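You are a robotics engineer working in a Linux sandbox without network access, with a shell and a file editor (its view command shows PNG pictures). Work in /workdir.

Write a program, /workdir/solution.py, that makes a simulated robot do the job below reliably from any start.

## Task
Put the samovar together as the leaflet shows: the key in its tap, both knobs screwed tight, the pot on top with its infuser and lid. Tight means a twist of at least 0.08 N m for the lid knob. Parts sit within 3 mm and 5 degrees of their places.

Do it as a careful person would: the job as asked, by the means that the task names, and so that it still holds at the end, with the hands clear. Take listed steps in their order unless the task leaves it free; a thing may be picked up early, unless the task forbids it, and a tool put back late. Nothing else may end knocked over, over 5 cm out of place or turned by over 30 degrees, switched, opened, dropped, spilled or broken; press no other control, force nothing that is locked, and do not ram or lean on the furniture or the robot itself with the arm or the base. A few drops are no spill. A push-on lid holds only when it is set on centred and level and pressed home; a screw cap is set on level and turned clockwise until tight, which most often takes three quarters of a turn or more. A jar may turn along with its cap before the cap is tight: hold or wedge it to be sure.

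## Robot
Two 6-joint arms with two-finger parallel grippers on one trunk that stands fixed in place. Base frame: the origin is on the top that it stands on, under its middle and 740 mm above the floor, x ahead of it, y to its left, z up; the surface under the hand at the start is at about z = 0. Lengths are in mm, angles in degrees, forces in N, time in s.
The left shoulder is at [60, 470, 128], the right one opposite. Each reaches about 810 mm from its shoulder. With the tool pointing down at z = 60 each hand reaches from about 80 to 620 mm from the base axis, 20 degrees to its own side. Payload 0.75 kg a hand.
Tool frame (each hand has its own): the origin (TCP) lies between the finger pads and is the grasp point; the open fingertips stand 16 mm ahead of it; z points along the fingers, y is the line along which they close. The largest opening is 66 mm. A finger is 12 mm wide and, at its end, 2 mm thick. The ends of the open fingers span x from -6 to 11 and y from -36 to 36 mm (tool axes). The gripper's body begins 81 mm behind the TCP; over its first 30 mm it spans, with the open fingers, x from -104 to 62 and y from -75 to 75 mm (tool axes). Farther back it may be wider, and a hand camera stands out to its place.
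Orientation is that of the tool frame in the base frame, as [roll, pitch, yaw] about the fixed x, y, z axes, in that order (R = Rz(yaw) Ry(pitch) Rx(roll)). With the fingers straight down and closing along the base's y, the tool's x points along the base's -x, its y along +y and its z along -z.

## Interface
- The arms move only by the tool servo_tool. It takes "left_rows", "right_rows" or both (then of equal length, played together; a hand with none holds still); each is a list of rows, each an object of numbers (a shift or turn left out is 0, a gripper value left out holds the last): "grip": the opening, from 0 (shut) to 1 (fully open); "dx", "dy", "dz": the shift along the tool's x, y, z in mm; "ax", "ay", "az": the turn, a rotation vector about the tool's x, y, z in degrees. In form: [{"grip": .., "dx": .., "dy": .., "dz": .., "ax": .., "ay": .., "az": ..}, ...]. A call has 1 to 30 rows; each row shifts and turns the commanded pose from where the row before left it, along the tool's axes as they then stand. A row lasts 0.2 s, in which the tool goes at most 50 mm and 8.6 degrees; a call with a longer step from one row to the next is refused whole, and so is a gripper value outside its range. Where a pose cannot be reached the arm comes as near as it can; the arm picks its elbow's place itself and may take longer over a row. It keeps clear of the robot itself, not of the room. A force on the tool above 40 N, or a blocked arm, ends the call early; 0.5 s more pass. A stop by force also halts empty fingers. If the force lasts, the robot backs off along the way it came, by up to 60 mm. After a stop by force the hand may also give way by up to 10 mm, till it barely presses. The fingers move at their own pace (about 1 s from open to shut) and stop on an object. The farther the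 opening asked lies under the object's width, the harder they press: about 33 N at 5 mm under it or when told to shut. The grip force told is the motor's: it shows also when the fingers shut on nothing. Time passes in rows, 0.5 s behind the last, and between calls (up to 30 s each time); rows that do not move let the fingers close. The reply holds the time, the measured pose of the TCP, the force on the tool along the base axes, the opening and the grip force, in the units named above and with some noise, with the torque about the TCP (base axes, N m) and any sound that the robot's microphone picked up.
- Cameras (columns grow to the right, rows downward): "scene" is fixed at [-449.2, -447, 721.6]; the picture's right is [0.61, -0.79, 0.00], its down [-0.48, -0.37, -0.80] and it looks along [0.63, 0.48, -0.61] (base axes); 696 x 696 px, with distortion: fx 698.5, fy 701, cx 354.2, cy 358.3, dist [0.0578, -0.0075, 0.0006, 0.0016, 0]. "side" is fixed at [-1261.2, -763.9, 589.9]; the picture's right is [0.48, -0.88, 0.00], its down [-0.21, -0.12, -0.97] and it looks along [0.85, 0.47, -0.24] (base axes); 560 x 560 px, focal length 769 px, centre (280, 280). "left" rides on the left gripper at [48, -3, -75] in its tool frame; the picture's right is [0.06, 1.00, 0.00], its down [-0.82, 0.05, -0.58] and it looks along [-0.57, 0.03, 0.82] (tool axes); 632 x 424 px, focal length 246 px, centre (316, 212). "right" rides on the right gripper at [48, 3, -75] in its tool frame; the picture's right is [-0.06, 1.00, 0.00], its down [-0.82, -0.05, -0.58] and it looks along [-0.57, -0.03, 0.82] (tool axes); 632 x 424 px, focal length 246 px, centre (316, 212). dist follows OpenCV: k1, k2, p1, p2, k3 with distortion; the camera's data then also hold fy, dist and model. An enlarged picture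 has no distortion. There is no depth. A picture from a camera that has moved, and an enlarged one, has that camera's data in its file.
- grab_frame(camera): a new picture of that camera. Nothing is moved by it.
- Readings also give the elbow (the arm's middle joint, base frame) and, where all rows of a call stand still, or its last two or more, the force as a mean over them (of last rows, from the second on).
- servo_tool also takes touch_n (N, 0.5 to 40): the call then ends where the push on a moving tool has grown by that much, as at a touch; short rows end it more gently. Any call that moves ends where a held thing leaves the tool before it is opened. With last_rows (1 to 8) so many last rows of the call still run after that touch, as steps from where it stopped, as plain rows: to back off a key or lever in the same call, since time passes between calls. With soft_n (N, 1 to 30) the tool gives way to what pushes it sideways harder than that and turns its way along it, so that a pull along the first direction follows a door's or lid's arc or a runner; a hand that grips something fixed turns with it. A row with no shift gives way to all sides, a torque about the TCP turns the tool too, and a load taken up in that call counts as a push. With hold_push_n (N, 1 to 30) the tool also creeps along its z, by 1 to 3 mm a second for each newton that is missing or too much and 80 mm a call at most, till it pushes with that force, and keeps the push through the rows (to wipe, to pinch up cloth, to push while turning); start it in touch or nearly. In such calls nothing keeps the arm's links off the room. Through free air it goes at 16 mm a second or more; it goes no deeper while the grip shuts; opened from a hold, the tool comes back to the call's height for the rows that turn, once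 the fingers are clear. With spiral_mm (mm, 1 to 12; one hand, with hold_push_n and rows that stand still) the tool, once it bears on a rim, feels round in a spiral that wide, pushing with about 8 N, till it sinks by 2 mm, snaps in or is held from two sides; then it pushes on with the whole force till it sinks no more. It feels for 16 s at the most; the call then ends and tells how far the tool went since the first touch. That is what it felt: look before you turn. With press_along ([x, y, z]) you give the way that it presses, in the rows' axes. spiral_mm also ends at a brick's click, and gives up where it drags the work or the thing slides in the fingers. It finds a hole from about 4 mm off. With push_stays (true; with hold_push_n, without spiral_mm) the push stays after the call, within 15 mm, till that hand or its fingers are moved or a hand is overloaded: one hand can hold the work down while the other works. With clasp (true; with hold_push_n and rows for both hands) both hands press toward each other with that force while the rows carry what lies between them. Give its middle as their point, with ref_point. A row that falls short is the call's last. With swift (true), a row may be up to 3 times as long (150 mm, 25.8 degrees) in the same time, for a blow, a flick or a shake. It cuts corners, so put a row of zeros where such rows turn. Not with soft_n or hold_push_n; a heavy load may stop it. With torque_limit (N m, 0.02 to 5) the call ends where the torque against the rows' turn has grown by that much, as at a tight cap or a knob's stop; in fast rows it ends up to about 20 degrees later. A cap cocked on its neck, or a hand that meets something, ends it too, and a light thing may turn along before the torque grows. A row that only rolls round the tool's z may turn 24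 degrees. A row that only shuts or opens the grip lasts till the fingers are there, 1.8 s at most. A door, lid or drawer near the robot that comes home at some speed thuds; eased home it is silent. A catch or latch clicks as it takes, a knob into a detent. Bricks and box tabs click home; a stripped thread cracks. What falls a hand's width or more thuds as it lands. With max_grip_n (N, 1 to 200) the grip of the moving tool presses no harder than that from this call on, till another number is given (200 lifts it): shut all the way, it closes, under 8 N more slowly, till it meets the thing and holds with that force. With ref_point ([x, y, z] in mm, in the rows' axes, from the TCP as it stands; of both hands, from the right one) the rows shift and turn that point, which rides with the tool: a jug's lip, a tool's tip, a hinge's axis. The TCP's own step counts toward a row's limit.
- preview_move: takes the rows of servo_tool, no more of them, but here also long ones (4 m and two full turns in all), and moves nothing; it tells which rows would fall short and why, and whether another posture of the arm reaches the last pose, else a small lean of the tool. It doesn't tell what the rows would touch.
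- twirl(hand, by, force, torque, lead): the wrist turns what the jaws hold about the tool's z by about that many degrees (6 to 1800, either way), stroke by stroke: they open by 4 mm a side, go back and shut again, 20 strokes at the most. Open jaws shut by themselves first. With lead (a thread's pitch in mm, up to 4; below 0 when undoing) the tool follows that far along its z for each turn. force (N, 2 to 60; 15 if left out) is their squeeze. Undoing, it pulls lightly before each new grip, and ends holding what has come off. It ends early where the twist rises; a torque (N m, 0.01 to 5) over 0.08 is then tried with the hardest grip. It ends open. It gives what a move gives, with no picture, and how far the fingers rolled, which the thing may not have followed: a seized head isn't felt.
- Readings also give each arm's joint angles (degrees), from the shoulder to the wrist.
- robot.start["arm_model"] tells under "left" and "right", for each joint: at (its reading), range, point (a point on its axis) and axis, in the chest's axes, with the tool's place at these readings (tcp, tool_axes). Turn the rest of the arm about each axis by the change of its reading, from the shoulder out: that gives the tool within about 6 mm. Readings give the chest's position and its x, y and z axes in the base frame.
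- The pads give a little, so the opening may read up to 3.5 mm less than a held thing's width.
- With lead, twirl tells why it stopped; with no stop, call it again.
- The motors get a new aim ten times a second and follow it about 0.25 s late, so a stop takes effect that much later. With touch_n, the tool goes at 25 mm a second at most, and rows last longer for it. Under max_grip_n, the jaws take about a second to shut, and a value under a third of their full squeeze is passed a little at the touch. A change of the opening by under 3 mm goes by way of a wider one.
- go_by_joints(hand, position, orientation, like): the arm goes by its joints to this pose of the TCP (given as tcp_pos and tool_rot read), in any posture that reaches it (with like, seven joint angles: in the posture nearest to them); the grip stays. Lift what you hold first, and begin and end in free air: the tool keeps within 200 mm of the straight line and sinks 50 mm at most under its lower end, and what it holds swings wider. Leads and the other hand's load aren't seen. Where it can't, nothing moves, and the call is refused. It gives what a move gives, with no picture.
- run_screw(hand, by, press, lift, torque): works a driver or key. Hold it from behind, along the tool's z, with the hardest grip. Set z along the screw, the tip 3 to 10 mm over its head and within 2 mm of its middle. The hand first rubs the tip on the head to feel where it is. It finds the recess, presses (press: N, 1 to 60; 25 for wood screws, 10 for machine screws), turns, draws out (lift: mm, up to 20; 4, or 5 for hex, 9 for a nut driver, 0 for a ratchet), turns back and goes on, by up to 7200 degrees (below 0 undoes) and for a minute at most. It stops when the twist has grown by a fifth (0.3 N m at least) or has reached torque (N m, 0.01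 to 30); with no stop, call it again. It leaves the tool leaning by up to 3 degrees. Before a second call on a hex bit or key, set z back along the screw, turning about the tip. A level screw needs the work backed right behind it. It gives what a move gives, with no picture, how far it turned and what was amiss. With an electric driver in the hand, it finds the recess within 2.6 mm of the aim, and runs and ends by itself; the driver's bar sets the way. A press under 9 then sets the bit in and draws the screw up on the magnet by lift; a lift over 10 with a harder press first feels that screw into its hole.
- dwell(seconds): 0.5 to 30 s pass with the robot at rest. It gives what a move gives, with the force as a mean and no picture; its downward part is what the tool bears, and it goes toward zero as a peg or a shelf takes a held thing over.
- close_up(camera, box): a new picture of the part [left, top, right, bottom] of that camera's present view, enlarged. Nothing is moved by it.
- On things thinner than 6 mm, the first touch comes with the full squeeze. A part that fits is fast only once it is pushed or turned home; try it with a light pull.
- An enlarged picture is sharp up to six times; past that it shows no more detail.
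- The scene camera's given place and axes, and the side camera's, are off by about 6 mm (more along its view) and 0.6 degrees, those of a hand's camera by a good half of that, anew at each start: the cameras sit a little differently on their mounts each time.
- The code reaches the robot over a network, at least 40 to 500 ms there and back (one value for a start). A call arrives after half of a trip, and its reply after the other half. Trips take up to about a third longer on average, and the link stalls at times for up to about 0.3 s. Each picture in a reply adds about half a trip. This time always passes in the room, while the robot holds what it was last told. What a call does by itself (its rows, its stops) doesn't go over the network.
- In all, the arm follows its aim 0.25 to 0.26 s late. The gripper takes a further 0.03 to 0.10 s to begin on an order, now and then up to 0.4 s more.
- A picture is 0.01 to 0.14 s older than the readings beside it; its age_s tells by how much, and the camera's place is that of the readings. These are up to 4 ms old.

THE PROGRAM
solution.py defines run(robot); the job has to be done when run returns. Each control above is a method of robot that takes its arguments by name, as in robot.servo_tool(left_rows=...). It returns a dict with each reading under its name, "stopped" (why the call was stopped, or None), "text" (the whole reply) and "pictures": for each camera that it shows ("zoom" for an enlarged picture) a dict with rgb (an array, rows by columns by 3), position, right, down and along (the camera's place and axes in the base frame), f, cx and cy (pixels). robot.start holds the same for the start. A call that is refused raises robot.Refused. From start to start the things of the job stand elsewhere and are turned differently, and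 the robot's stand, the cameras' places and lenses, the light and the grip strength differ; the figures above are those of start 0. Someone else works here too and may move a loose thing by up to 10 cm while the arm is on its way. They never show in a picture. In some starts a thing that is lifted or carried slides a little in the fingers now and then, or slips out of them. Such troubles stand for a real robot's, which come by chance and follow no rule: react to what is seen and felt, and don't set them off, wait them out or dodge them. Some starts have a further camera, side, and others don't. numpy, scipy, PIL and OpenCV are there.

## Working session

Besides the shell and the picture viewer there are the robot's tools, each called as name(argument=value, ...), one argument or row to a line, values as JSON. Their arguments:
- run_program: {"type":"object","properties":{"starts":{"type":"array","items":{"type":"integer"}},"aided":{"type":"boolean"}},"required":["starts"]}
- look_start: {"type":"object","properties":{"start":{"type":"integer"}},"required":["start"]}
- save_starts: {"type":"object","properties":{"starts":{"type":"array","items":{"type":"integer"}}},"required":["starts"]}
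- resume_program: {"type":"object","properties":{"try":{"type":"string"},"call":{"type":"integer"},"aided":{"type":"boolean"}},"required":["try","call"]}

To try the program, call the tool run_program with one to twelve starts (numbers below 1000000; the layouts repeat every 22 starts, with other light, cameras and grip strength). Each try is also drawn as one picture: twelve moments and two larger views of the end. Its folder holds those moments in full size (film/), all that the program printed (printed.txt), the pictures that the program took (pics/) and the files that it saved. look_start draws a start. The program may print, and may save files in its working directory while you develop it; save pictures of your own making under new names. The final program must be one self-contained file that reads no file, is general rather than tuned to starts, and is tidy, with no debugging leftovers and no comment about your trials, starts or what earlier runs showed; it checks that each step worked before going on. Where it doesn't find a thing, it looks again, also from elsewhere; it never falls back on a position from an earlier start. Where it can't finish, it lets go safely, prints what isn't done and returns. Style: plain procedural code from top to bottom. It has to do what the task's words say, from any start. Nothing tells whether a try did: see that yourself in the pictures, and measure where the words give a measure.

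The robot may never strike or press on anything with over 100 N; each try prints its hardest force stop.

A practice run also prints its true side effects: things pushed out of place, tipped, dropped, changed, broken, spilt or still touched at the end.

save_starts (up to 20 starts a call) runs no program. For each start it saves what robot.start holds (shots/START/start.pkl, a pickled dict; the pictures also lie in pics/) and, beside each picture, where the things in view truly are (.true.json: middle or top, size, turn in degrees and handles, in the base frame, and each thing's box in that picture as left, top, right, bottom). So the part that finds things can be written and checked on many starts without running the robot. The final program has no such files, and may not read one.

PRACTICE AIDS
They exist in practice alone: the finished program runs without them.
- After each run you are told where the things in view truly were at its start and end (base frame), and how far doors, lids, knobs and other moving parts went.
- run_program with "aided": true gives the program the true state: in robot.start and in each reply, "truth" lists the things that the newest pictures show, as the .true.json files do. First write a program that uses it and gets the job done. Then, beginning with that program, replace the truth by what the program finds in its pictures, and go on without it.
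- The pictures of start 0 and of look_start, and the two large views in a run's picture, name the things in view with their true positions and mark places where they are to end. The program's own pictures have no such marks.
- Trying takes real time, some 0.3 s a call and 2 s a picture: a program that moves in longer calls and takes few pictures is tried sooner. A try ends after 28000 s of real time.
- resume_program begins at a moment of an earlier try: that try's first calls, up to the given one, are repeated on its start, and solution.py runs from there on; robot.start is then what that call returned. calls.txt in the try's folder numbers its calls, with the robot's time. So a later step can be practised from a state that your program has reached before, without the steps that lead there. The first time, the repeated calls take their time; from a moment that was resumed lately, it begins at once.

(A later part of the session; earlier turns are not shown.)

```bash
cd /workdir && ls && wc -l p/*.py && cat build.sh && cat p/1_geometry.py p/2_parts.py
```

```text
build.sh
dev.py
drop_stat.py
drop_test.py
ed.py
mk.sh
mock.py
p
p_before_tipped
pics
prev_test.py
runs
sh2.py
shots
show.py
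solution.py
src
start0
t1.py
t10.py
t11.py
t12.py
t13.py
t14.py
t15.py
t16.py
t17.py
t18.py
t19.py
t2.py
t20.py
t21.py
t22.py
t23.py
t24.py
t25.py
t26.py
t27.py
t28.py
t3.py
t4.py
t5.py
t6.py
t7.py
t8.py
t9.py
tools_m.py
tr.sh
trace.py
v
v1.py
v2.py
   80 p/1_geometry.py
  139 p/2_parts.py
  195 p/3_outline.py
  151 p/4_belief.py
  320 p/5_seeing.py
  249 p/6_moving.py
  639 p/7_job.py
 1773 total
#!/bin/bash
cd /workdir; cat p/[0-9]_*.py > solution.py; [ "$1" = final ] || cat trace.py >> solution.py; python -c "import ast;ast.parse(open('solution.py').read())"
"""Puts the samovar together in the leaflet's order.

The hand cameras find each part by fitting its outline to the picture. One Kalman filter takes in
every fit and keeps the parts' poses, the cameras' mounts and the errors of the arms' readings.
Each part is gripped, measured in the hand, lowered onto its seat and checked by a further look.
Lengths are in mm, angles in degrees; a pose is a 4 x 4 matrix, a twist is (shift, turn).
"""
import re
from functools import cache

import cv2
import numpy as np
from scipy.ndimage import gaussian_filter1d
from scipy.sparse.csgraph import dijkstra
from scipy.spatial import ConvexHull
from scipy.spatial.transform import Rotation


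# ---------------------------------------------------------------- poses

def rot(turn):
    """Rotation matrix of a rotation vector."""
    return cv2.Rodrigues(np.radians(np.asarray(turn, float)))[0]


def pose(shift=(0, 0, 0), turn=(0, 0, 0)):
    T = np.eye(4)
    T[:3, :3], T[:3, 3] = rot(turn), shift
    return T


def inv(T):
    back = np.eye(4)
    back[:3, :3], back[:3, 3] = T[:3, :3].T, -T[:3, :3].T @ T[:3, 3]
    return back


def twisted(T, twist):
    return T @ pose(twist[:3], twist[3:])


def between(A, B):
    """The twist, in A's axes, that takes A to B."""
    D = inv(A) @ B
    return np.r_[D[:3, 3], Rotation.from_matrix(D[:3, :3]).as_rotvec(degrees=True)]


def adjoint(T):
    """Turns a small twist of the frame T into the same motion told in T's parent frame."""
    A = np.zeros((6, 6))
    A[:3, :3] = A[3:, 3:] = T[:3, :3]
    A[:3, 3:] = np.radians(np.cross(T[:3, 3], T[:3, :3].T).T)
    return A


def moved(T, points):
    return np.asarray(points, float) @ T[:3, :3].T + T[:3, 3]


def unit(v):
    return v / np.maximum(np.linalg.norm(v, axis=-1, keepdims=True), 1e-9)


def heading(T):
    return np.degrees(np.arctan2(T[1, 0] - T[0, 1], T[0, 0] + T[1, 1]))


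def lean(T):
    return round(float(np.degrees(np.arccos(np.clip(T[2, 2], -1, 1)))), 3)


def spread(*sigmas):
    return np.diag(np.square(np.array(sigmas, float)))


def pointing(point, azimuth, tilt):
    """Tool pose with the fingers down, leaning toward the azimuth, the camera on the lower side."""
    return pose(point, (0, 0, azimuth)) @ pose(turn=(0, 180 - tilt, 0))


# ---------------------------------------------------------------- shapes of the parts

def lathe(profile, at=(0, 0, 0), turn=(0, 0, 0), weight=1.0):
    """Solid of revolution from (radius, height) corners; a third number weights a visible crease."""
    rows = np.array([(*corner, 0)[:3] for corner in profile], float)
    return dict(profile=rows[:, :2], crease=rows[:, 2], frame=pose(at, turn), weight=weight)


def block(corners, weight=1.0):
    """Convex solid; with weight 0 it only hides what lies behind it."""
    hull = ConvexHull(corners)
    ridges = [(face[k - 1], face[k - 2], f, g) for f, face in enumerate(hull.simplices)
              for k, g in enumerate(hull.neighbors[f]) if g > f]
    return dict(corners=hull.points, planes=hull.equations, ridges=ridges, frame=pose(), weight=weight)


def tube(path):
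    """Bent tube through (x, z, radius) points."""
    return [lathe([(r0, 0), (r1, np.hypot(x1 - x0, z1 - z0))], (x0, 0, z0),
                  (0, np.degrees(np.arctan2(x1 - x0, z1 - z0)), 0))
            for (x0, z0, r0), (x1, z1, r1) in zip(path, path[1:])]


def finger_edges(gap):
    """The sharp edges by which a hand camera sees its own fingers."""
    lines = np.array([[(-1.4, -0.1, 16.0), (8.2, -0.1, 16.1)], [(-1.4, -0.1, 16.0), (-19.9, 5.0, -35)],
                      [(8.2, 2.4, 16.1), (15.55, 17.75, -20)]]) + (0, gap / 2, 0)
    return [dict(lines=np.r_[lines, lines * (1, -1, 1)], frame=pose(), weight=1.0)]


def hand_solids(gap):
    tip = [(x, y, 17) for x in (-2, 9) for y in (-0.6, 3)] + [(x, y, -75) for x in (-34, 27) for y in (8, 42)]
    heel = [(x, y, z) for x, z in ((15, -40), (27, -50), (33, -75), (0, -75)) for y in (6, 45)]
    body = [(x, y, z) for x in (-104, 35) for y in (-75, 75) for z in (-81, -200)]
    return [block(body, 0)] + [block((np.array(corners) + (0, gap / 2, 0)) * (1, side, 1), 0)
                               for corners in (tip, heel) for side in (1, -1)]


HANDLE = [(0, -21.7), (5.5, -21.7), (7.7, -19.3), (7.7, 19.3), (5.5, 21.7), (0, 21.7)]
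STUD = [(0, 10), (2.2, 10), (2.2, 18.7), (1.4, 19.5, .5), (0, 19.5)]
BLADE = [(6.1, 32.75), (15.8, 38.5), (15.8, 50.6), (1.5, 58.5)]
HOLDER = lathe([(0, -4), (11.9, -4), (11.9, 20.8, .5), (10.9, 21.8, .5), (0, 21.8)])
KNOB = dict(
    shape=[lathe([(0, 0), (7.8, 0), (7.8, 10.7, .3), (11, 14.9, .3), (11, 24.7, .5), (8, 27.8, .5), (0, 27.8)])],
    bulk=[(0, 0, 11, 0, 28)], paint=[('dark', 6, 21)], size=11, symmetry=0,
    grip=(0, 0, 21), pad=(2, 0, 11), tilts=range(-45, 31, 5), support='lid', entry=9.3,
    lies=(84, 141, 180), rights=10, pinches=[((0, 0, 21), 22, range(35, 146, 5))])

# shape: solids for the cameras. bulk: upright cylinders (x, y, radius, foot, top) to keep clear of.
# paint: rings (colour, radius, height) inside the outline. size: radius of the main outline.
# symmetry: turn after which it looks the same, 0 if round. grip: the point held, pad: the same point
# in the tool's frame. seat: its place on the support. entry: height over the seat where they first meet.
# play: how far it may be set off its support's axis, toward the samovar's.
# lies: tilts about its x at which it rests after a fall. rights: tilt from which it drops back upright.
# pinches: (point, width, tilts) of the grips for a fallen part.
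PARTS = {
    'body': dict(
        shape=[lathe([(0, 56.3), (38, 56.3), (64, 70.7), (73.9, 87.7), (78.3, 110.3), (79.3, 149.1), (79.7, 152.9),
                      (79.7, 163.7), (73, 175.1), (73, 177.4), (73.8, 183.2, .3), (69.2, 183.3, .5), (67.7, 181.2),
                      (67.7, 172.5, .5), (74.8, 161.3), (74.8, 111.4), (58, 71.3), (0, 71.3)]),
               lathe(HANDLE, (103.3, 0, 155.4), (90, 0, 0)), lathe(HANDLE, (-103.3, 0, 155.4), (90, 0, 0)),
               lathe([(0, 0), (10.9, 0), (10.9, 27), (0, 27)], (0, -115.5, 75.3), weight=2),
               lathe([(0, 74), (5.7, 74), (5.7, 100), (0, 100)], (0, 0, 90.3), (90, 0, 0), weight=2)],
        bulk=[(0, 0, 80, 0, 166), (0, 0, 75, 0, 183), (0, -95, 8, 81, 97), (0, -115.5, 11, 70, 102),
              (0, -140, 12, 55, 93)] + [(x, y, 14, 146, 164) for x in (-98, 98) for y in (-18, 0, 18)],
        paint=[('brass', 55, 150)], size=75, symmetry=360),
    'holder': dict(shape=[HOLDER], bulk=[(0, 0, 12, -4, 22)], size=14),
    'tap': dict(
        shape=[lathe([(0, -30), (8, -30), (10.9, -27), (10.9, -1.2, .5), (10, 0, .5), (8, 0, .5), (6.5, -1.6, .5),
                      (5.8, -22), (0, -22)]),
               lathe([(0, -41), (5.7, -41), (5.7, -15), (0, -15)], (0, 0, -12), (90, 0, 0))],
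        bulk=[], size=11, symmetry=360, support='body', seat=(0, -115.5, 102.3)),
    'key': dict(
        shape=[lathe([(0, 0), (5, 0), (6, 22), (9.9, 22, .5), (9.9, 25, .5), (8.3, 26.6, .5), (0, 26.6)]),
               block([(side * x, y, z) for x, z in BLADE for side in (1, -1) for y in (-4, 4)])],
        bulk=[(0, 0, 6, 0, 22), (0, 0, 16, 22, 59)], paint=[('dark', 2, 46), ('dark', 2, 52)], size=12, symmetry=180,
        grip=(0, 0, 46), pad=(3, 0, 9), tilts=range(-20, 31, 5),
        support='tap', seat=(0, 0, -22), entry=22,
        lies=(99,), rights=-1, pinches=[((0, 0, 46), 31.6, range(50, 111, 5))]),
    'lid': dict(
        shape=[lathe([(22.1, 0), (65.5, 0), (67.5, 2.4), (67.5, 7.5), (73.5, 7.5, .3), (73.5, 9, .5),
                      (72.4, 10.2, .5), (38, 10.2, .5), (29, 22.2, .5), (25, 22.2, .5), (25, 42.2, .5),
                      (24, 43.2, .5), (22, 43.2, .5), (22, 10, .3), (22.1, 0)]),
               lathe(STUD, (55.7, 0, 0), weight=2), lathe(STUD, (-55.7, 0, 0), weight=2),
               lathe([(0, 10), (6.9, 10, .5), (6.9, 16.3, .5), (3.8, 19.7, .5), (0, 19.7)], (0, -55.7, 0), weight=2)],
        bulk=[(0, 0, 73.5, 0, 10), (0, 0, 33, 10, 20), (0, 0, 25, 20, 43), (0, -55.7, 7, 10, 20)],
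        paint=[('brass', 48, 10), ('brass', 66, 10)], size=73, symmetry=360,
        grip=(0, 0, 35), pad=(3, 0, 8), tilts=range(0, 36, 5),
        support='body', seat=(0, 0, 176.3), entry=7.5,
        lies=(9,), rights=20, pinches=[((0, 0, 35), 50, range(0, 41, 5))]),
    'left knob': dict(KNOB, seat=(-55.7, 0, 10.2)),
    'right knob': dict(KNOB, seat=(55.7, 0, 10.2)),
    'crown': dict(
        shape=[lathe([(25.7, 0), (28.5, 0, .5), (28.5, 18.8), (39.1, 18.8), (40.9, 22.1, .5), (40.9, 38.7, .5),
                      (39.8, 39.7, .5), (38.8, 39.7, .5), (37.8, 38.7, .5), (37.8, 22.6), (25.7, 22.6, .5),
                      (25.7, 0, .5)])],
        bulk=[(0, 0, 28.5, 0, 19), (0, 0, 41, 19, 40)], paint=[('brass', 33, 27)], size=41, symmetry=0,
        grip=(0, 39.3, 33), pad=(3, 0, 9), tilts=range(0, 41, 5),
        support='lid', seat=(0, 0, 21.4), entry=22,
        lies=(18, 61, 90, 180), rights=88,
        pinches=[((0, 39.3, 33), 3.1, range(15, 51, 5)), ((0, 0, 9), 57, range(100, 146, 5))]),
    'pot': dict(
        shape=[lathe([(0, 0), (28.5, 0), (29.7, 2.7), (44, 34.7), (44.9, 47.3), (42.2, 58.1), (27.3, 71, .5),
                      (27.3, 79.9, .3), (24.1, 79.9, .5), (24.1, 67.5), (40, 50), (25, 4), (0, 4)])]
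        + tube([(40.6, 30.1, 9.5), (60.1, 41.75, 6.5), (63.25, 59.5, 5.5), (70.6, 70.75, 4.5)])
        + tube([(-40.6, 58, 4.3), (-60.75, 62, 4.3), (-68.75, 56, 4.3), (-68.9, 40, 4.3), (-59.5, 35.25, 4.5),
                (-42.5, 30.6, 4.4)]),
        bulk=[(0, 0, 30, 0, 15), (0, 0, 45, 15, 62), (0, 0, 27.3, 62, 80), (55, 0, 10, 25, 62), (68, 0, 8, 45, 76),
              (-52, 0, 8, 28, 66), (-66, 0, 8, 32, 66)],
        paint=[('white', 35, 64)], size=45, symmetry=360,
        grip=(0, 0, 77), pad=(3, 0, 12), tilts=range(10, 51, 5),
        support='crown', seat=(0, 0, 22.6), entry=17, play=1.0,
        lies=(66, -66, 95, -95), rights=15, pinches=[((0, 0, 77), 54.6, range(20, 71, 5))]),
    'infuser': dict(
        shape=[lathe([(0, 0), (21, 0), (23, 2.5), (23, 43.3), (27.2, 43.3), (27.2, 44.5, .5), (21.9, 44.5, .5),
                      (20.7, 43.2, .5), (20.7, 3, .3), (0, 3)])],
        bulk=[(0, 0, 23, 0, 43), (0, 0, 27.2, 43, 44.5)], paint=[('grey', 24.5, 44.5)], size=27, symmetry=0,
        grip=(0, 0, 44), pad=(3, 0, 5), tilts=range(10, 51, 5),
        support='pot', seat=(0, 0, 37.6), entry=43.3,
        lies=(15, 83, 180), rights=20,
        pinches=[((0, 0, 44), 54.4, range(35, 91, 5)), ((0, 0, 8), 46, range(125, 146, 5))]),
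    'pot lid': dict(
        shape=[lathe([(0, 0), (19, 0), (19, 6.5), (27.5, 6.5, .5), (27.5, 8.7, .5), (18, 12), (4.2, 15.5, .3),
                      (4.2, 18.5), (5, 18.5), (7.3, 21.5), (7.3, 30, .5), (4.6, 32.4, .5), (0, 32.4)])],
        bulk=[(0, 0, 19, 0, 6), (0, 0, 27.5, 6, 12), (0, 0, 7.3, 12, 33)],
        paint=[('white', 20, 11), ('blue', 3, 27)], size=27, symmetry=0,
        grip=(0, 0, 26), pad=(3, 0, 9), tilts=range(10, 51, 5),
        support='infuser', seat=(0, 0, 37.8), entry=6.5, play=0.6,
        lies=(20, 134), rights=65,
        pinches=[((0, 0, 26), 14.6, range(0, 51, 5)), ((0, 0, 7.6), 55, range(80, 136, 5))]),
}
TRAY_FLOOR, HOLDER_FLOOR = 4.2, 8.2
FALLEN = 25  # a part that leans more than this has to be stood up
THREAD = 3.0  # a knob stands this much over its seat before it is screwed down
HANDS = ('left', 'right')
SIDE = dict(left=1, right=-1)
OTHER = dict(left='right', right='left')
```

```bash
cd /workdir && cat p/3_outline.py p/4_belief.py
```

```text
# ---------------------------------------------------------------- outlines in a picture
# An edge point is a row: place (3), direction along the edge (3), outward normal (3), weight.

def line_points(a, b, normal, step):
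    count = int(round(np.linalg.norm(b - a) / step))
    share = (np.arange(count) + 0.5) / max(count, 1)
    return np.c_[a + share[:, None] * (b - a), np.tile(np.r_[unit(b - a), normal, 1], (count, 1))]


def lathe_edges(solid, eye, step):
    profile = solid['profile']
    run = np.diff(profile, axis=0)
    normals = unit(np.c_[run[:, 1], -run[:, 0]])
    away, bearing = np.hypot(*eye[:2]), np.arctan2(eye[1], eye[0])
    rows = []
    for i, (r, z) in enumerate(profile):
        if r < 0.1 or (i == len(run) and np.allclose(profile[0], profile[-1])):
            continue
        count = int(np.clip(2 * np.pi * r / step, 12, 240))
        angle = (np.arange(count) + 0.5) * 2 * np.pi / count
        sides = normals[i - 1], normals[i % len(run)]
        before, after = [n[0] * (away * np.cos(angle) - r) + n[1] * (eye[2] - z) > 0 for n in sides]
        weight = np.where(before != after, 1.0, solid['crease'][i] * (before & after))
        n, c, s, one = unit(sum(sides)), np.cos(angle + bearing), np.sin(angle + bearing), np.ones(count)
        rows.append(np.c_[r * c, r * s, z * one, -s, c, 0 * one, n[0] * c, n[0] * s, n[1] * one, weight][weight > 0])
    for a, b, n in zip(profile, profile[1:], normals):
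        grazing = (a @ n - n[1] * eye[2]) / (n[0] * away + 1e-12)
        if abs(grazing) < 1:
            for angle in (bearing + np.arccos(grazing), bearing - np.arccos(grazing)):
                plane = np.array([(np.cos(angle), np.sin(angle), 0), (0, 0, 1)])
                rows.append(line_points(a @ plane, b @ plane, n @ plane, step))
    return rows


def solid_edges(solid, eye, step):
    if 'profile' in solid:
        return lathe_edges(solid, eye, step)
    if 'lines' in solid:
        return [line_points(a, b, np.zeros(3), step) for a, b in solid['lines']]
    normals = solid['planes'][:, :3]
    front = normals @ eye + solid['planes'][:, 3] > 0
    return [line_points(solid['corners'][a], solid['corners'][b], unit(normals[f] + normals[g]), step)
            for a, b, f, g in solid['ridges'] if front[f] != front[g]]


def hides(solid, points, eye):
    """Which points the solid hides from the eye; both are given in the solid's frame."""
    rays = eye - points
    if 'lines' in solid:
        return np.zeros(len(points), bool)
    if 'planes' in solid:
        slope = rays @ solid['planes'][:, :3].T + 1e-12
        t = -(points @ solid['planes'][:, :3].T + solid['planes'][:, 3]) / slope
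        return np.where(slope < 0, t, 0).max(1, initial=0) < np.where(slope > 0, t, 1).min(1, initial=1)
    corner, run = solid['profile'][:-1], np.diff(solid['profile'], axis=0)
    nr, nz = unit(np.c_[run[:, 1], -run[:, 0]]).T
    level = corner[:, 0] * nr + corner[:, 1] * nz
    u, v = level - nz * points[:, 2:], -nz * rays[:, 2:]
    a = nr ** 2 * (rays[:, :2] ** 2).sum(1)[:, None] - v * v + 1e-12
    b = nr ** 2 * (points[:, :2] * rays[:, :2]).sum(1)[:, None] - u * v
    c = nr ** 2 * (points[:, :2] ** 2).sum(1)[:, None] - u * u
    root = np.sqrt(np.maximum(b * b - a * c, 0))
    hit = np.zeros(len(points), bool)
    for t in ((root - b) / a, (-root - b) / a):
        r = np.hypot(points[:, :1] + t * rays[:, :1], points[:, 1:2] + t * rays[:, 1:2])
        z = points[:, 2:] + t * rays[:, 2:]
        share = ((r - corner[:, 0]) * run[:, 0] + (z - corner[:, 1]) * run[:, 1]) / (run ** 2).sum(1)
        hit |= ((t > 0) & (t < 1) & (share >= 0) & (share <= 1) & (abs(r * nr + z * nz - level) < 0.01)).any(1)
    return hit


def pixel(picture, points):
    return points[..., :2] / np.maximum(points[..., 2:], 1e-3) * picture['f'] + (picture['cx'], picture['cy'])


def in_view(picture, points, screens):
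    """Which points (camera frame) lie in the picture and behind none of the (shape, pose) screens."""
    at = pixel(picture, points)
    seen = (points[:, 2] > 10) & (at > 3).all(1) & (at < np.array(picture['rgb'].shape[1::-1]) - 3).all(1)
    for shape, T in screens:
        for solid in shape:
            back = inv(T @ solid['frame'])
            seen[seen] = ~hides(solid, moved(back, points[seen]), back[:3, 3])
    return seen


def outline(picture, shape, T, screens=(), spacing=5):
    """Visible edge points of a shape at the pose T in the camera frame: places, directions, weights."""
    rows = [np.zeros((0, 10))]
    for solid in shape:
        frame = solid['frame']
        eye = inv(T @ frame)[:3, 3]
        middle = (0, 0, solid['profile'][:, 1].mean() if 'profile' in solid else 0)
        for edge in solid_edges(solid, eye, spacing * np.linalg.norm(eye - middle) / picture['f']):
            rows.append(np.c_[moved(frame, edge[:, :3]), edge[:, 3:6] @ frame[:3, :3].T,
                              edge[:, 6:9] @ frame[:3, :3].T, edge[:, 9] * solid['weight']])
    edges = np.vstack(rows)
    edges = edges[in_view(picture, moved(T, edges[:, :3] + 0.2 * edges[:, 6:9]), [(shape, T), *screens])]
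    return edges[:, :3], edges[:, 3:6], edges[:, 9]


def project_edges(picture, T, points, directions):
    """Pixels and normals of edge points, and how far a twist of the shape shifts them along the normals."""
    seen = moved(T, points)
    at = pixel(picture, seen)
    along = unit(pixel(picture, seen + 0.05 * directions @ T[:3, :3].T) - at)
    normal = np.c_[-along[:, 1], along[:, 0]]
    slope = np.c_[normal, -(normal * seen[:, :2]).sum(1) / seen[:, 2]] * picture['f'] / seen[:, 2:] @ T[:3, :3]
    return at, normal, np.c_[slope, np.radians(np.cross(points, slope))]


def reduced(picture, factor):
    """The picture made smaller, with the logarithm of its colours."""
    rgb = cv2.resize(picture['rgb'], None, fx=1 / factor, fy=1 / factor, interpolation=cv2.INTER_AREA)
    return dict(rgb=rgb, log=np.log(rgb.astype(np.float32) + 25), f=picture['f'] / factor,
                cx=picture['cx'] / factor, cy=picture['cy'] / factor)


def edges_across(picture, at, normal, reach):
    """Offsets and strengths (0 to 1) of the picture's edges on short lines across the outline."""
    steps = np.arange(-reach - 4, reach + 5)[:, None]
    colours = 0
    for aside in range(-2, 3):
        line = (at[:, None] - 0.5 + aside * normal[:, None, ::-1] * (1, -1) + steps * normal[:, None]).astype('f4')
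        colours += cv2.remap(picture['log'], line, None, cv2.INTER_LINEAR, borderMode=cv2.BORDER_REPLICATE) / 5
    slope = np.linalg.norm(gaussian_filter1d(colours, 0.9, axis=1, order=1), axis=2)[:, 4:-4]
    before, here, after = slope[:, :-2], slope[:, 1:-1], slope[:, 2:]
    peak = (here > before) & (here >= after)
    height = peak * np.maximum(here - 0.6 * gaussian_filter1d(slope, 3, axis=1)[:, 1:-1] - 0.002, 0)
    offset = np.arange(1 - reach, reach) + peak * 0.5 * (before - after) / np.minimum(before - 2 * here + after, -1e-9)
    return offset, height / (height + 0.015)


def best_twist(strength, slopes, gain, doubt, blur, prior, so_far):
    """Evolves random twists toward the one that lays the outline on the strongest edges."""
    rng = np.random.default_rng(0)
    twists = rng.multivariate_normal(np.zeros(6), doubt, 1200, check_valid='ignore')
    some = rng.permutation(len(gain))[:400]
    strength, slopes, gain = strength[some], slopes[some], gain[some] * len(gain) / len(some)
    middle = strength.shape[1] // 2
    while blur > 0.7:
        soft = strength.copy()
        for k in range(1, min(int(2.5 * blur) + 1, middle)):
            fade = np.exp(-0.5 * (k / blur) ** 2)
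            soft[:, k:] = np.maximum(soft[:, k:], fade * strength[:, :-k])
            soft[:, :-k] = np.maximum(soft[:, :-k], fade * strength[:, k:])
        soft[:, [0, -1]] = 0
        for _ in range(2):
            column = np.clip(np.rint(twists @ slopes.T).astype(int) + middle, 0, 2 * middle)
            total = twists + so_far
            merit = soft[np.arange(len(some)), column] @ gain - 0.5 * (total @ prior * total).sum(1)
            best = twists[np.argsort(-merit)[:120]]
            a, b, c = best[rng.integers(120, size=(3, 1080))]
            twists = np.r_[best, a + (b - c) * rng.uniform(0.1, 0.6, (1080, 1))]
        blur *= 0.7
    return twists[0]


def fit(picture, shape, T, doubt, screens, search=None):
    """Fits a shape expected at T (camera frame) with the covariance doubt, from coarse to fine.

    Returns the twist from T to the fit, its covariance and the share of the outline found.
    """
    prior = np.linalg.inv(doubt)
    search = doubt if search is None else np.linalg.inv(prior + np.linalg.inv(search))
    twist, sharp_rounds = np.zeros(6), 0
    for _ in range(6):
        now = twisted(T, twist)
        points, directions, weight = outline(picture, shape, now, screens)
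        if len(points) < 15:
            return np.zeros(6), doubt, 0.0
        slopes = project_edges(picture, now, points, directions)[2]
        stray = np.sqrt((slopes @ search * slopes).sum(1).mean())
        factor = int(np.clip(stray / 7, 1, 4))
        small, stray = reduced(picture, factor), stray / factor
        at, normal, slopes = project_edges(small, now, points, directions)
        offset, strength = edges_across(small, at, normal, int(np.clip(3 * stray + 4, 6, 60)))
        gain = weight * min(1, 150 / weight.sum())
        step = np.zeros(6)
        if stray > 1.2:
            step = best_twist(strength, slopes, gain, search, max(stray / 3, 1), prior, twist)
        for blur in (1.5, 1.2, 1, 0.8, 0.8, 0.8, 0.8):
            miss = offset - (slopes @ step)[:, None]
            match = strength * np.exp(-0.5 * (miss / blur) ** 2)
            trust = 4 * gain / (match.sum(1) + 0.1)
            known = (slopes.T * trust * match.sum(1)) @ slopes + prior
            step += np.linalg.solve(known, slopes.T @ (trust * (match * miss).sum(1)) - prior @ (twist + step))
        twist = between(T, twisted(now, step))
        sharp_rounds += factor == 1
        if sharp_rounds > 1 and stray < 3:
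            break
        search = np.linalg.inv(known) + search * min(0.15, (2.5 / stray) ** 2) * (stray > 4)
    return twist, np.linalg.inv(known), weight @ match.max(1) / weight.sum()


# ---------------------------------------------------------------- the arms' geometry

LINKS = (0, 305.9, 300, 0, 199.75, 0)
AXES = np.eye(3)[[2, 1, 1, 2, 1, 2]]
LOWEST = np.array([-165, -86, 14, -150, 14, -168])
HIGHEST = np.array([165, 76, 160, 150, 121, 168])


def arm_frames(arm, joints):
    """The frames of the six joints by the readings; the last is the tool's."""
    frames, T = [], pose(arm['shoulder'])
    for angle, axis, length in zip(joints, AXES, LINKS):
        frames.append(T @ pose(turn=angle * axis))
        T = frames[-1] @ pose((0, 0, length))
    return frames


def arm_slopes(frames):
    """Twist of the tool for one degree of each joint."""
    back = inv(frames[-1])
    return np.array([adjoint(back @ frame)[:, 3:] @ axis for frame, axis in zip(frames, AXES)]).T


def arm_joints(arm, T):
    """Joint angles, with elbow and wrist up, that bring the tool to T or stretch toward it."""
    upper, fore = LINKS[1:3]
    x, y, z = T[:3, 3] - LINKS[4] * T[:3, 2] - arm['shoulder']
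    elbow = np.arccos(min(1, (x * x + y * y + z * z - upper ** 2 - fore ** 2) / (2 * upper * fore)))
    shoulder = np.arctan2(np.hypot(x, y), z) - np.arctan2(fore * np.sin(elbow), upper + fore * np.cos(elbow))
    waist, shoulder, elbow = np.degrees([np.arctan2(y, x), shoulder, elbow])
    R = (rot((0, 0, waist)) @ rot((0, shoulder + elbow, 0))).T @ T[:3, :3]
    wrist = np.arctan2(R[1, 2], R[0, 2]), np.arccos(np.clip(R[2, 2], -1, 1)), np.arctan2(R[2, 1], -R[2, 0])
    return np.r_[waist, shoulder, elbow, np.degrees(wrist)]


def read_tool(reply, hand):
    turn = Rotation.from_euler('xyz', reply[hand + '_tool_rot'], degrees=True).as_rotvec(degrees=True)
    return pose(reply[hand + '_tcp_pos'], turn)


def read_camera(picture):
    axes = Rotation.from_matrix(np.array([picture['right'], picture['down'], picture['along']]).T)
    return pose(picture['position'], axes.as_rotvec(degrees=True))


# ---------------------------------------------------------------- what is known, and how well
# Each thing has a pose in its parent's frame and six entries in one common covariance.
# A hand's six entries are the errors of its joint readings.

THINGS = list(PARTS) + [hand + role for hand in HANDS for role in ('', ' stand', ' camera')]
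PLAY = spread(0.25, 0.12, 0.2, 0.6, 0.6, 1.2)  # what a push on the hand may change in the joints, unread
SLOT = {name: slice(6 * i, 6 * i + 6) for i, name in enumerate(THINGS)}


def new_cell(robot):
    cell = dict(robot=robot, reply=robot.start, pose={}, parent={}, doubt=np.zeros((6 * len(THINGS),) * 2),
                lost={}, emptied=[], failed=[], task=None, width=0, mishaps=0)
    for hand in HANDS:
        tool = read_tool(robot.start, hand)
        shoulder = np.add(robot.start['arm_model'][hand]['point'][1], robot.start['chest position'])
        arm = cell[hand] = dict(shoulder=shoulder, command=tool, error=np.zeros(6), way=np.zeros(6),
                                gap=robot.start[hand + '_finger_gap'], measured=False,
                                mount=inv(tool) @ read_camera(robot.start['pictures'][hand]))
        arm['joints'] = arm_joints(arm, tool)
        loosen(cell, hand, spread(1.5, 1.2, 1.5, 2.5, 2.2, 2.2))
        base = adjoint(pose(shoulder))
        set_thing(cell, hand + ' stand', None, pose(), base @ spread(3, 3, 3, 0.7, 0.7, 0.3) @ base.T)
        set_thing(cell, hand + ' camera', hand, arm['mount'], spread(2.6, 2.6, 5, 0.35, 0.35, 0.35))
    return cell


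def set_thing(cell, name, parent, T, doubt):
    cell['pose'][name], cell['parent'][name] = T, parent
    cell['doubt'][SLOT[name]] = 0
    cell['doubt'][:, SLOT[name]] = 0
    loosen(cell, name, doubt)


def loosen(cell, name, doubt):
    cell['doubt'][SLOT[name], SLOT[name]] += doubt


def locate(cell, name):
    """Pose of a thing over the table, and its twist for a change of each entry of the filter."""
    if name is None:
        return pose(), np.zeros((6, len(cell['doubt'])))
    if name in HANDS:
        frames = arm_frames(cell[name], cell[name]['joints'] + cell[name]['error'])
        parent, T, own = name + ' stand', frames[-1], arm_slopes(frames)
    else:
        parent, T, own = cell['parent'][name], cell['pose'][name], np.eye(6)
    above, slopes = locate(cell, parent)
    slopes = adjoint(inv(T)) @ slopes
    slopes[:, SLOT[name]] += own
    return above @ T, slopes


def where(cell, name):
    return locate(cell, name)[0]


def relative(cell, origin, name):
    """Like locate, but in the frame of another thing."""
    (A, a_slopes), (B, b_slopes) = locate(cell, origin), locate(cell, name)
    return inv(A) @ B, b_slopes - adjoint(inv(B) @ A) @ a_slopes


def hand_over(cell, name, parent, doubt):
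    """Makes a thing ride with another parent from where it is now."""
    T, slopes = relative(cell, parent, name)
    change = np.eye(len(cell['doubt']))
    change[SLOT[name]] = slopes
    cell['doubt'] = change @ cell['doubt'] @ change.T
    cell['pose'][name], cell['parent'][name] = T, parent
    loosen(cell, name, doubt)


def learn(cell, slopes, expected, twist, left):
    """Kalman update: a pose with the covariance expected was found off by twist, with the covariance left."""
    gain = cell['doubt'] @ slopes.T @ np.linalg.inv(expected)
    doubt = cell['doubt'] - gain @ (expected - left) @ gain.T
    cell['doubt'] = (doubt + doubt.T) / 2
    change = gain @ twist
    for name in cell['pose']:
        cell['pose'][name] = twisted(cell['pose'][name], change[SLOT[name]])
    for hand in HANDS:
        cell[hand]['error'] += change[SLOT[hand]]


def note_joints(cell, hand, T):
    """Takes in a reading of the tool; play and sag make the errors drift as the joints move."""
    joints = arm_joints(cell[hand], T)
    travel = np.abs(joints - cell[hand]['joints'])
    loosen(cell, hand, np.diag((np.minimum(travel, 1) * 0.0008 + travel * 0.0003) * (1, 1, 1, 2, 2, 5)))
    cell[hand]['joints'] = joints


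def is_known(cell, name):
    return name is None or name in HANDS or (name in cell['pose'] and is_known(cell, cell['parent'][name]))


def parts_known(cell):
    return [name for name in PARTS if is_known(cell, name)]


def rides_on(cell, name, carrier):
    while name is not None and name != carrier:
        name = cell['parent'].get(name)
    return name == carrier
```

```bash
cd /workdir && cat p/5_seeing.py
```

```text
# ---------------------------------------------------------------- seeing

GOOD_FIT, SURE_FIT = 0.34, 0.52  # shares of an outline that lie on edges


def photo(cell, hand, middle=None, radius=0):
    """A picture from a hand camera: the whole view, or a close-up of a ball (camera frame)."""
    if middle is None:
        picture = cell['robot'].grab_frame(camera=hand)['pictures'][hand]
    else:
        whole = cell['robot'].start['pictures'][hand]
        size = np.array(whole['rgb'].shape[1::-1])
        depth = max(middle[2], 30)
        share = radius * whole['f'] * max(np.linalg.norm(middle), 30) / depth ** 2 / (size[1] / 2)
        half = np.clip(share, 1 / 6, 1) * size / 2
        centre = np.clip(pixel(whole, middle), half, size - half)
        box = [int(round(v)) for v in (*(centre - half), *(centre + half))]
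        picture = cell['robot'].close_up(camera=hand, box=box)['pictures']['zoom']
    note_joints(cell, hand, read_camera(picture) @ inv(cell[hand]['mount']))
    return picture


def shape_of(cell, name):
    in_holder = name == 'key' and cell['parent'][name] is None and lean(cell['pose'][name]) < FALLEN
    return PARTS[name]['shape'] + [HOLDER] * in_holder


def screens_for(cell, hand, name):
    """The hands and the other parts, as (shape, pose) in a camera's frame."""
    view = inv(where(cell, hand + ' camera'))
    screens = [(hand_solids(cell[h]['gap']), view @ where(cell, h)) for h in HANDS]
    for other in parts_known(cell):
        if other != name and {other, name} not in ({'tap', 'body'}, {'key', 'holder'}):
            screens.append((shape_of(cell, other), view @ where(cell, other)))
    if name == 'tap':
        screens.append((PARTS['body']['shape'][:1], view @ where(cell, 'body')))
    return screens


def sight_doubt(T, middle, across, along, turn):
    """Covariance of a twist of T: across and along the line of sight to a point, and a turn about that point."""
    sight = unit(inv(T)[:3, 3] - middle)
    doubt = np.eye(6) * turn ** 2
    doubt[:3, :3] = across ** 2 * np.eye(3) + along ** 2 * np.outer(sight, sight)
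    return adjoint(pose(middle)) @ doubt @ adjoint(pose(middle)).T


def middle_of(name):
    """Middle and radius of a ball round the main outline of a part."""
    radii, heights = PARTS[name]['shape'][0]['profile'].T
    top = max([heights.max()] + [bulk[4] for bulk in PARTS[name]['bulk']])
    wide = max([radii.max()] + [np.hypot(x, y) + r for x, y, r, _, _ in PARTS[name]['bulk']])
    return np.array([0, 0, (heights.min() + top) / 2]), max(wide, (top - heights.min()) / 2)


def match_part(cell, hand, picture, name, search=None):
    """Fits a part where it is expected. Returns the share found and the arguments for learn."""
    T, slopes = relative(cell, hand + ' camera', name)
    middle = middle_of(name)[0]
    distance, vague = np.linalg.norm(moved(T, middle)), 0.15 / PARTS[name]['size']
    model = sight_doubt(T, middle, 0.15 + 0.001 * distance, distance * (0.002 + vague), 0.15 + np.degrees(vague))
    expected = slopes @ cell['doubt'] @ slopes.T + model
    twist, left, share = fit(picture, shape_of(cell, name), T, expected, screens_for(cell, hand, name), search)
    return share, (slopes, expected, twist, left)


def held_doubt(name, scale):
    """Covariance of a part's sliding and swinging about the point where it is held."""
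    about = adjoint(pose(PARTS[name].get('grip', (0, 0, 0))))
    return scale ** 2 * about @ spread(1, 1, 1, 2, 2, 2 if PARTS[name]['symmetry'] else 0.01) @ about.T


def share_visible(cell, hand, name):
    """How much of a part's outline a hand camera should see."""
    whole = cell['robot'].start['pictures'][hand]
    T = relative(cell, hand + ' camera', name)[0]
    shape = shape_of(cell, name)
    endless = dict(whole, rgb=np.broadcast_to(0, (4000, 4000, 3)), cx=2000, cy=2000)
    seen = outline(whole, shape, T, screens_for(cell, hand, name), 2)[2].sum()
    return seen / max(outline(endless, shape, T, (), 2)[2].sum(), 1)


def look(cell, hand, name, enough=0.3):
    """Measures a part in a close-up: True if seen as expected, False if not there, None if out of sight."""
    T, slopes = relative(cell, hand + ' camera', name)
    if share_visible(cell, hand, name) < enough:
        return None
    middle, radius = middle_of(name)
    stray = np.sqrt(np.trace((slopes @ cell['doubt'] @ slopes.T)[:3, :3]))
    picture = photo(cell, hand, moved(T, middle), max(radius + 2 * stray + 5, 55))
    share, finding = match_part(cell, hand, picture, name)
    if share < SURE_FIT:
        doubt = cell['doubt'].copy()
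        loosen(cell, hand, PLAY)
        loosen(cell, name, held_doubt(name, 1.2))
        wider = match_part(cell, hand, picture, name)
        if wider[0] > share + 0.1:
            share, finding = wider
        else:
            cell['doubt'] = doubt
    if share > GOOD_FIT:
        learn(cell, *finding)
    return bool(share > GOOD_FIT)


def look_at_fingers(cell, hand):
    """Measures how the camera sits on the hand."""
    picture = photo(cell, hand, moved(inv(cell[hand]['mount']), (0, 0, -5)), 48)
    T, slopes = relative(cell, hand + ' camera', hand)
    expected = slopes @ cell['doubt'] @ slopes.T + spread(0.15, 0.1, 0.2, 0.2, 0.2, 0.2)
    twist, left, share = fit(picture, finger_edges(cell[hand]['gap']), T, expected, ())
    if share > 0.7:
        learn(cell, slopes, expected, twist, left)
    return share > 0.7


def colour_masks(picture):
    r, g, b = cv2.GaussianBlur(picture['rgb'], (0, 0), 0.8).astype(float).transpose(2, 0, 1) + 1
    most, least = np.max([r, g, b], 0), np.min([r, g, b], 0)
    green = (g > 1.04 * r) & (g > 1.02 * b)
    return dict(green=green, brass=(b < 0.6 * g) & (g < 1.15 * r), blue=b > 1.1 * r,
                white=(least > 0.6 * most) & (most > 95) & ~green, grey=(least > 0.55 * most) & (g < 1.1 * r),
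                dark=(most < 110) & (least > 0.5 * most) & (g < 1.1 * r))


def sample(image, at):
    size = np.array(image.shape[1::-1])
    column, row = np.moveaxis(np.clip(at, 0, size - 1).astype(int), -1, 0)
    return image[row, column]


def ring(radius, height, count=12):
    angle = np.arange(count) * 2 * np.pi / count
    return np.c_[radius * np.cos(angle), radius * np.sin(angle), np.full(count, height)]


def corners_of(name):
    """Points that span a part."""
    return np.vstack([moved(solid['frame'], np.vstack([ring(r, z, 24) for r, z in solid['profile']])
                            if 'profile' in solid else solid['corners']) for solid in PARTS[name]['shape']])


def resting(name, T, spot, corners):
    """The pose T shifted so that the part's middle is over a spot and the lowest of the corners level with it."""
    return pose(np.subtract(spot, (*moved(T, middle_of(name)[0])[:2], moved(T, corners)[:, 2].min()))) @ T


def ways_to_rest(cell, name):
    """The poses over the table's origin to search for: upright and, once a part has been lost, fallen over."""
    poses = [pose((0, 0, dict(body=0, key=HOLDER_FLOOR).get(name, TRAY_FLOOR)))]
    if name in cell['lost']:
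        corners = corners_of(name)
        poses += [resting(name, pose(turn=(0, 0, turn)) @ pose(turn=(tilt, 0, 0)), (0, 0, TRAY_FLOOR / 2), corners)
                  for tilt in PARTS[name]['lies'] for turn in range(0, 360, 15 if 30 < abs(tilt) < 180 else 45)]
    return poses


def paint_share(picture, masks, name, T, shifts, free):
    """For a part at T (camera frame) with each of the shifts, the share of its paint that has the right colour."""
    shares = []
    for colour, radius, height in PARTS[name]['paint']:
        points = moved(T, shifts[:, None] + ring(radius, height))
        seen = sample(free, pixel(picture, points)) & (points[..., 2] > 30)
        shares.append((sample(masks[colour], pixel(picture, points)) & seen).sum(1) / np.maximum(seen.sum(1), 8))
    return shares


def edge_maps(picture):
    """For eight directions, how near each pixel is to an edge across that direction."""
    smooth = cv2.GaussianBlur(reduced(picture, 1)['log'], (0, 0), 1)
    dx, dy = cv2.Sobel(smooth, -1, 1, 0) / 8, cv2.Sobel(smooth, -1, 0, 1) / 8
    slopes = np.array([np.linalg.norm(dx * np.cos(a) + dy * np.sin(a), axis=2) for a in np.arange(8) * np.pi / 8])
    maps = []
    for slope in slopes:
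        edge = slope / (slope + 0.04) * (slope > 0.9 * slopes.max(0))
        near = cv2.GaussianBlur(cv2.dilate(edge.astype('f4'), np.ones((3, 3))), (0, 0), 1)
        maps.append(near - 0.7 * cv2.GaussianBlur(near, (0, 0), 6))
    return np.dstack(maps)


def edge_share(picture, maps, shape, T, screens, shifts):
    """How well the outline lies on edges when the shape is shifted by each of the shifts."""
    points, directions, weight = outline(picture, shape, T, screens, 3)
    normal = project_edges(picture, T, points, directions)[1]
    way = np.rint(np.arctan2(normal[:, 1], normal[:, 0]) * 8 / np.pi).astype(int) % 8
    near = sample(maps, pixel(picture, moved(T, shifts[:, None] + points)))
    return near[:, np.arange(len(way)), way] @ weight / (weight.sum() + 10)


def is_taken(cell, name, places):
    """Which places (x, y) on the table belong to the robot or to another part."""
    taken = [((0, 0), 65)] + [(cell[hand]['shoulder'][:2], 65) for hand in HANDS]
    taken += [(where(cell, other)[:2, 3], 0.8 * (PARTS[name]['size'] + PARTS[other]['size']))
              for other in parts_known(cell)
              if other != name and cell['parent'][other] is None and {other, name} != {'key', 'holder'}]
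    return np.any([np.linalg.norm(places - middle, axis=1) < radius for middle, radius in taken], 0)


def likely_poses(cell, hand, picture, name, squares):
    """Poses at which a picture may show the part on these 40 mm squares of the table, the likeliest first."""
    view, screens = inv(where(cell, hand + ' camera')), screens_for(cell, hand, name)
    rows, columns = np.indices(picture['rgb'].shape[:2])
    rays = np.c_[columns.ravel() - picture['cx'], rows.ravel() - picture['cy'], np.full(rows.size, picture['f'])]
    free = in_view(picture, rays * 150 / picture['f'], screens[HANDS.index(hand):][:1]).reshape(rows.shape)
    masks, maps, rests = colour_masks(picture), edge_maps(picture), ways_to_rest(cell, name)
    shape = PARTS[name]['shape']
    core = [solid for solid in shape if 'profile' in solid and not solid['frame'][:3, 3].any()]
    grid = np.array([(x, y, 0) for x in np.arange(-19, 20, 2) for y in np.arange(-19, 20, 2)], float)
    found = []
    for x, y in squares:
        if np.linalg.norm(moved(view, (x, y, 0))) > 254 + 3 * PARTS[name]['size']:
            continue
        steps = grid[~is_taken(cell, name, grid[:, :2] + (x, y))]
        for rest in rests:
            T, shifts = view @ pose((x, y, 0)) @ rest, steps @ rest[:3, :3]
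            shares = paint_share(picture, masks, name, T, shifts, free)
            solids, share = (shape, shares[0]) if lean(rest) else (core + [HOLDER] * (name == 'key'), np.min(shares, 0))
            good = share > 0.55
            if good.any():
                merit = edge_share(picture, maps, solids, T, screens, shifts[good]) * share[good]
                found.append((merit.max(), pose(steps[good][merit.argmax()] + (x, y, 0)) @ rest))
    return [T for merit, T in sorted(found, key=lambda item: -item[0]) if merit > 0.04]


def three_apart(poses, measure, least):
    """The first three poses that differ by at least so much in a measure."""
    kept = []
    for T in poses:
        if len(kept) < 3 and all(np.linalg.norm(measure(T) - measure(other)) > least for other in kept):
            kept.append(T)
    return kept


def likely_headings(cell, hand, picture, name, search):
    """Poses of a part, its round core fitted first, at which the rest of it lies best on edges."""
    T, screens = relative(cell, hand + ' camera', name)[0], screens_for(cell, hand, name)
    shape = shape_of(cell, name)
    rest = [solid for solid in shape if 'profile' not in solid or solid['frame'][:3, 3].any()]
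    core = [solid for solid in shape if all(solid is not other for other in rest)]
    if name != 'key':
        T = twisted(T, fit(picture, core, T, search, screens)[0])
    small = reduced(picture, 2)
    maps, turns = edge_maps(small), np.arange(0, PARTS[name]['symmetry'], 4)
    merit = np.array([edge_share(small, maps, rest, twisted(T, (0, 0, 0, 0, 0, turn)), screens + [(core, T)],
                                 np.zeros((1, 3)))[0] for turn in turns])
    merit[(merit < np.roll(merit, 1)) | (merit < np.roll(merit, -1))] = -1
    return turns[np.argsort(-merit)[:3]]


def suppose(cell, hand, name, guess):
    """Enters a guessed pose of a loose part, and returns how widely to search round it."""
    rise, tilt, turn = (40, 8, 7) if lean(guess) else (0.3 if name in ('body', 'key') else 3, 0.05, 3)
    set_thing(cell, name, None, guess, spread(40, 40, rise, tilt, tilt, 8 if PARTS[name]['symmetry'] else 0.01))
    T, middle = relative(cell, hand + ' camera', name)[0], middle_of(name)[0]
    return sight_doubt(T, middle, 2.5, 0.04 * np.linalg.norm(moved(T, middle)), turn) + spread(0, 0, 0, 0, 0, 4)


def confirm(cell, hand, name, guess):
    """Takes a close-up of a likely pose, and keeps the part there if it fits well."""
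    middle, radius = middle_of(name)
    seen = moved(inv(where(cell, hand + ' camera')) @ guess, middle)
    picture, guesses = photo(cell, hand, seen, max(radius + 15, 55)), [guess]
    if name in cell['lost']:
        small = reduced(picture, max(picture['f'] / seen[2] / 1.6, 1))
        poses = likely_poses(cell, hand, small, name, [moved(guess, middle)[:2]]) + guesses
        guesses = [T for T in poses if not lean(T)][:1] + three_apart(filter(lean, poses), lambda T: T[:3, :3], 0.7)
    if PARTS[name]['symmetry'] and not lean(guesses[0]):
        turns = likely_headings(cell, hand, picture, name, suppose(cell, hand, name, guesses[0]))
        guesses[:1] = [guesses[0] @ pose(turn=(0, 0, turn)) for turn in turns]
    trials = []
    for guess in guesses:
        share, finding = match_part(cell, hand, picture, name, suppose(cell, hand, name, guess))
        T = relative(cell, hand + ' camera', name)[0]
        length = outline(picture, shape_of(cell, name), T, screens_for(cell, hand, name))[2].sum()
        trials.append(((share - 0.3 - 0.04 * (lean(guess) > 0)) * length, share, finding, guess))
    _, share, finding, guess = max(trials, key=lambda trial: trial[0])
    suppose(cell, hand, name, guess)
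    if share < (SURE_FIT if PARTS[name]['size'] < 20 else GOOD_FIT + 0.07) or share_visible(cell, hand, name) < 0.6:
        forget(cell, name)
        return False
    learn(cell, *finding)
    if name not in ('body', 'key') or lean(guess):
        rest_on_floor(cell, hand, picture, name)
    return True


def rest_on_floor(cell, hand, picture, name):
    """Tells by the colour round a part whether it rests on a tray or on the table."""
    T, slopes = locate(cell, name)
    corners = moved(T, corners_of(name))
    foot = corners[corners[:, 2].argmin()]
    points = ring(PARTS[name]['size'] + 5, foot[2], 36) + moved(T, middle_of(name)[0]) * (1, 1, 0)
    points = moved(inv(where(cell, hand + ' camera')), points)
    points = points[in_view(picture, points, screens_for(cell, hand, None))]
    green = sample(colour_masks(picture)['green'], pixel(picture, points)).sum() / max(len(points), 1)
    slopes = (adjoint(pose(-foot) @ T) @ slopes)[2:3]
    expected = slopes @ cell['doubt'] @ slopes.T + (0.3 if lean(T) < 2 else 1.5) ** 2
    learn(cell, slopes, expected, np.array([TRAY_FLOOR * (green > 0.3) - foot[2]]), np.zeros((1, 1)))


def forget(cell, name):
    del cell['pose'][name], cell['parent'][name]


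def lose(cell, name):
    """Gives up the pose of a part that has gone or fallen, but keeps where to look first."""
    cell['lost'][name] = where(cell, name)[:2, 3]
    forget(cell, name)


def spot(cell, hand, names):
    """Searches the present view for those of the parts that are not known."""
    picture = photo(cell, hand)
    squares = [(x, y) for x in range(-60, 521, 40) for y in range(-480, 481, 40)]
    for name in names:
        if name not in cell['pose']:
            poses = likely_poses(cell, hand, picture, name, squares)
            for guess in three_apart(poses, lambda T: moved(T, middle_of(name)[0])[:2], 15):
                if confirm(cell, hand, name, guess):
                    break
```

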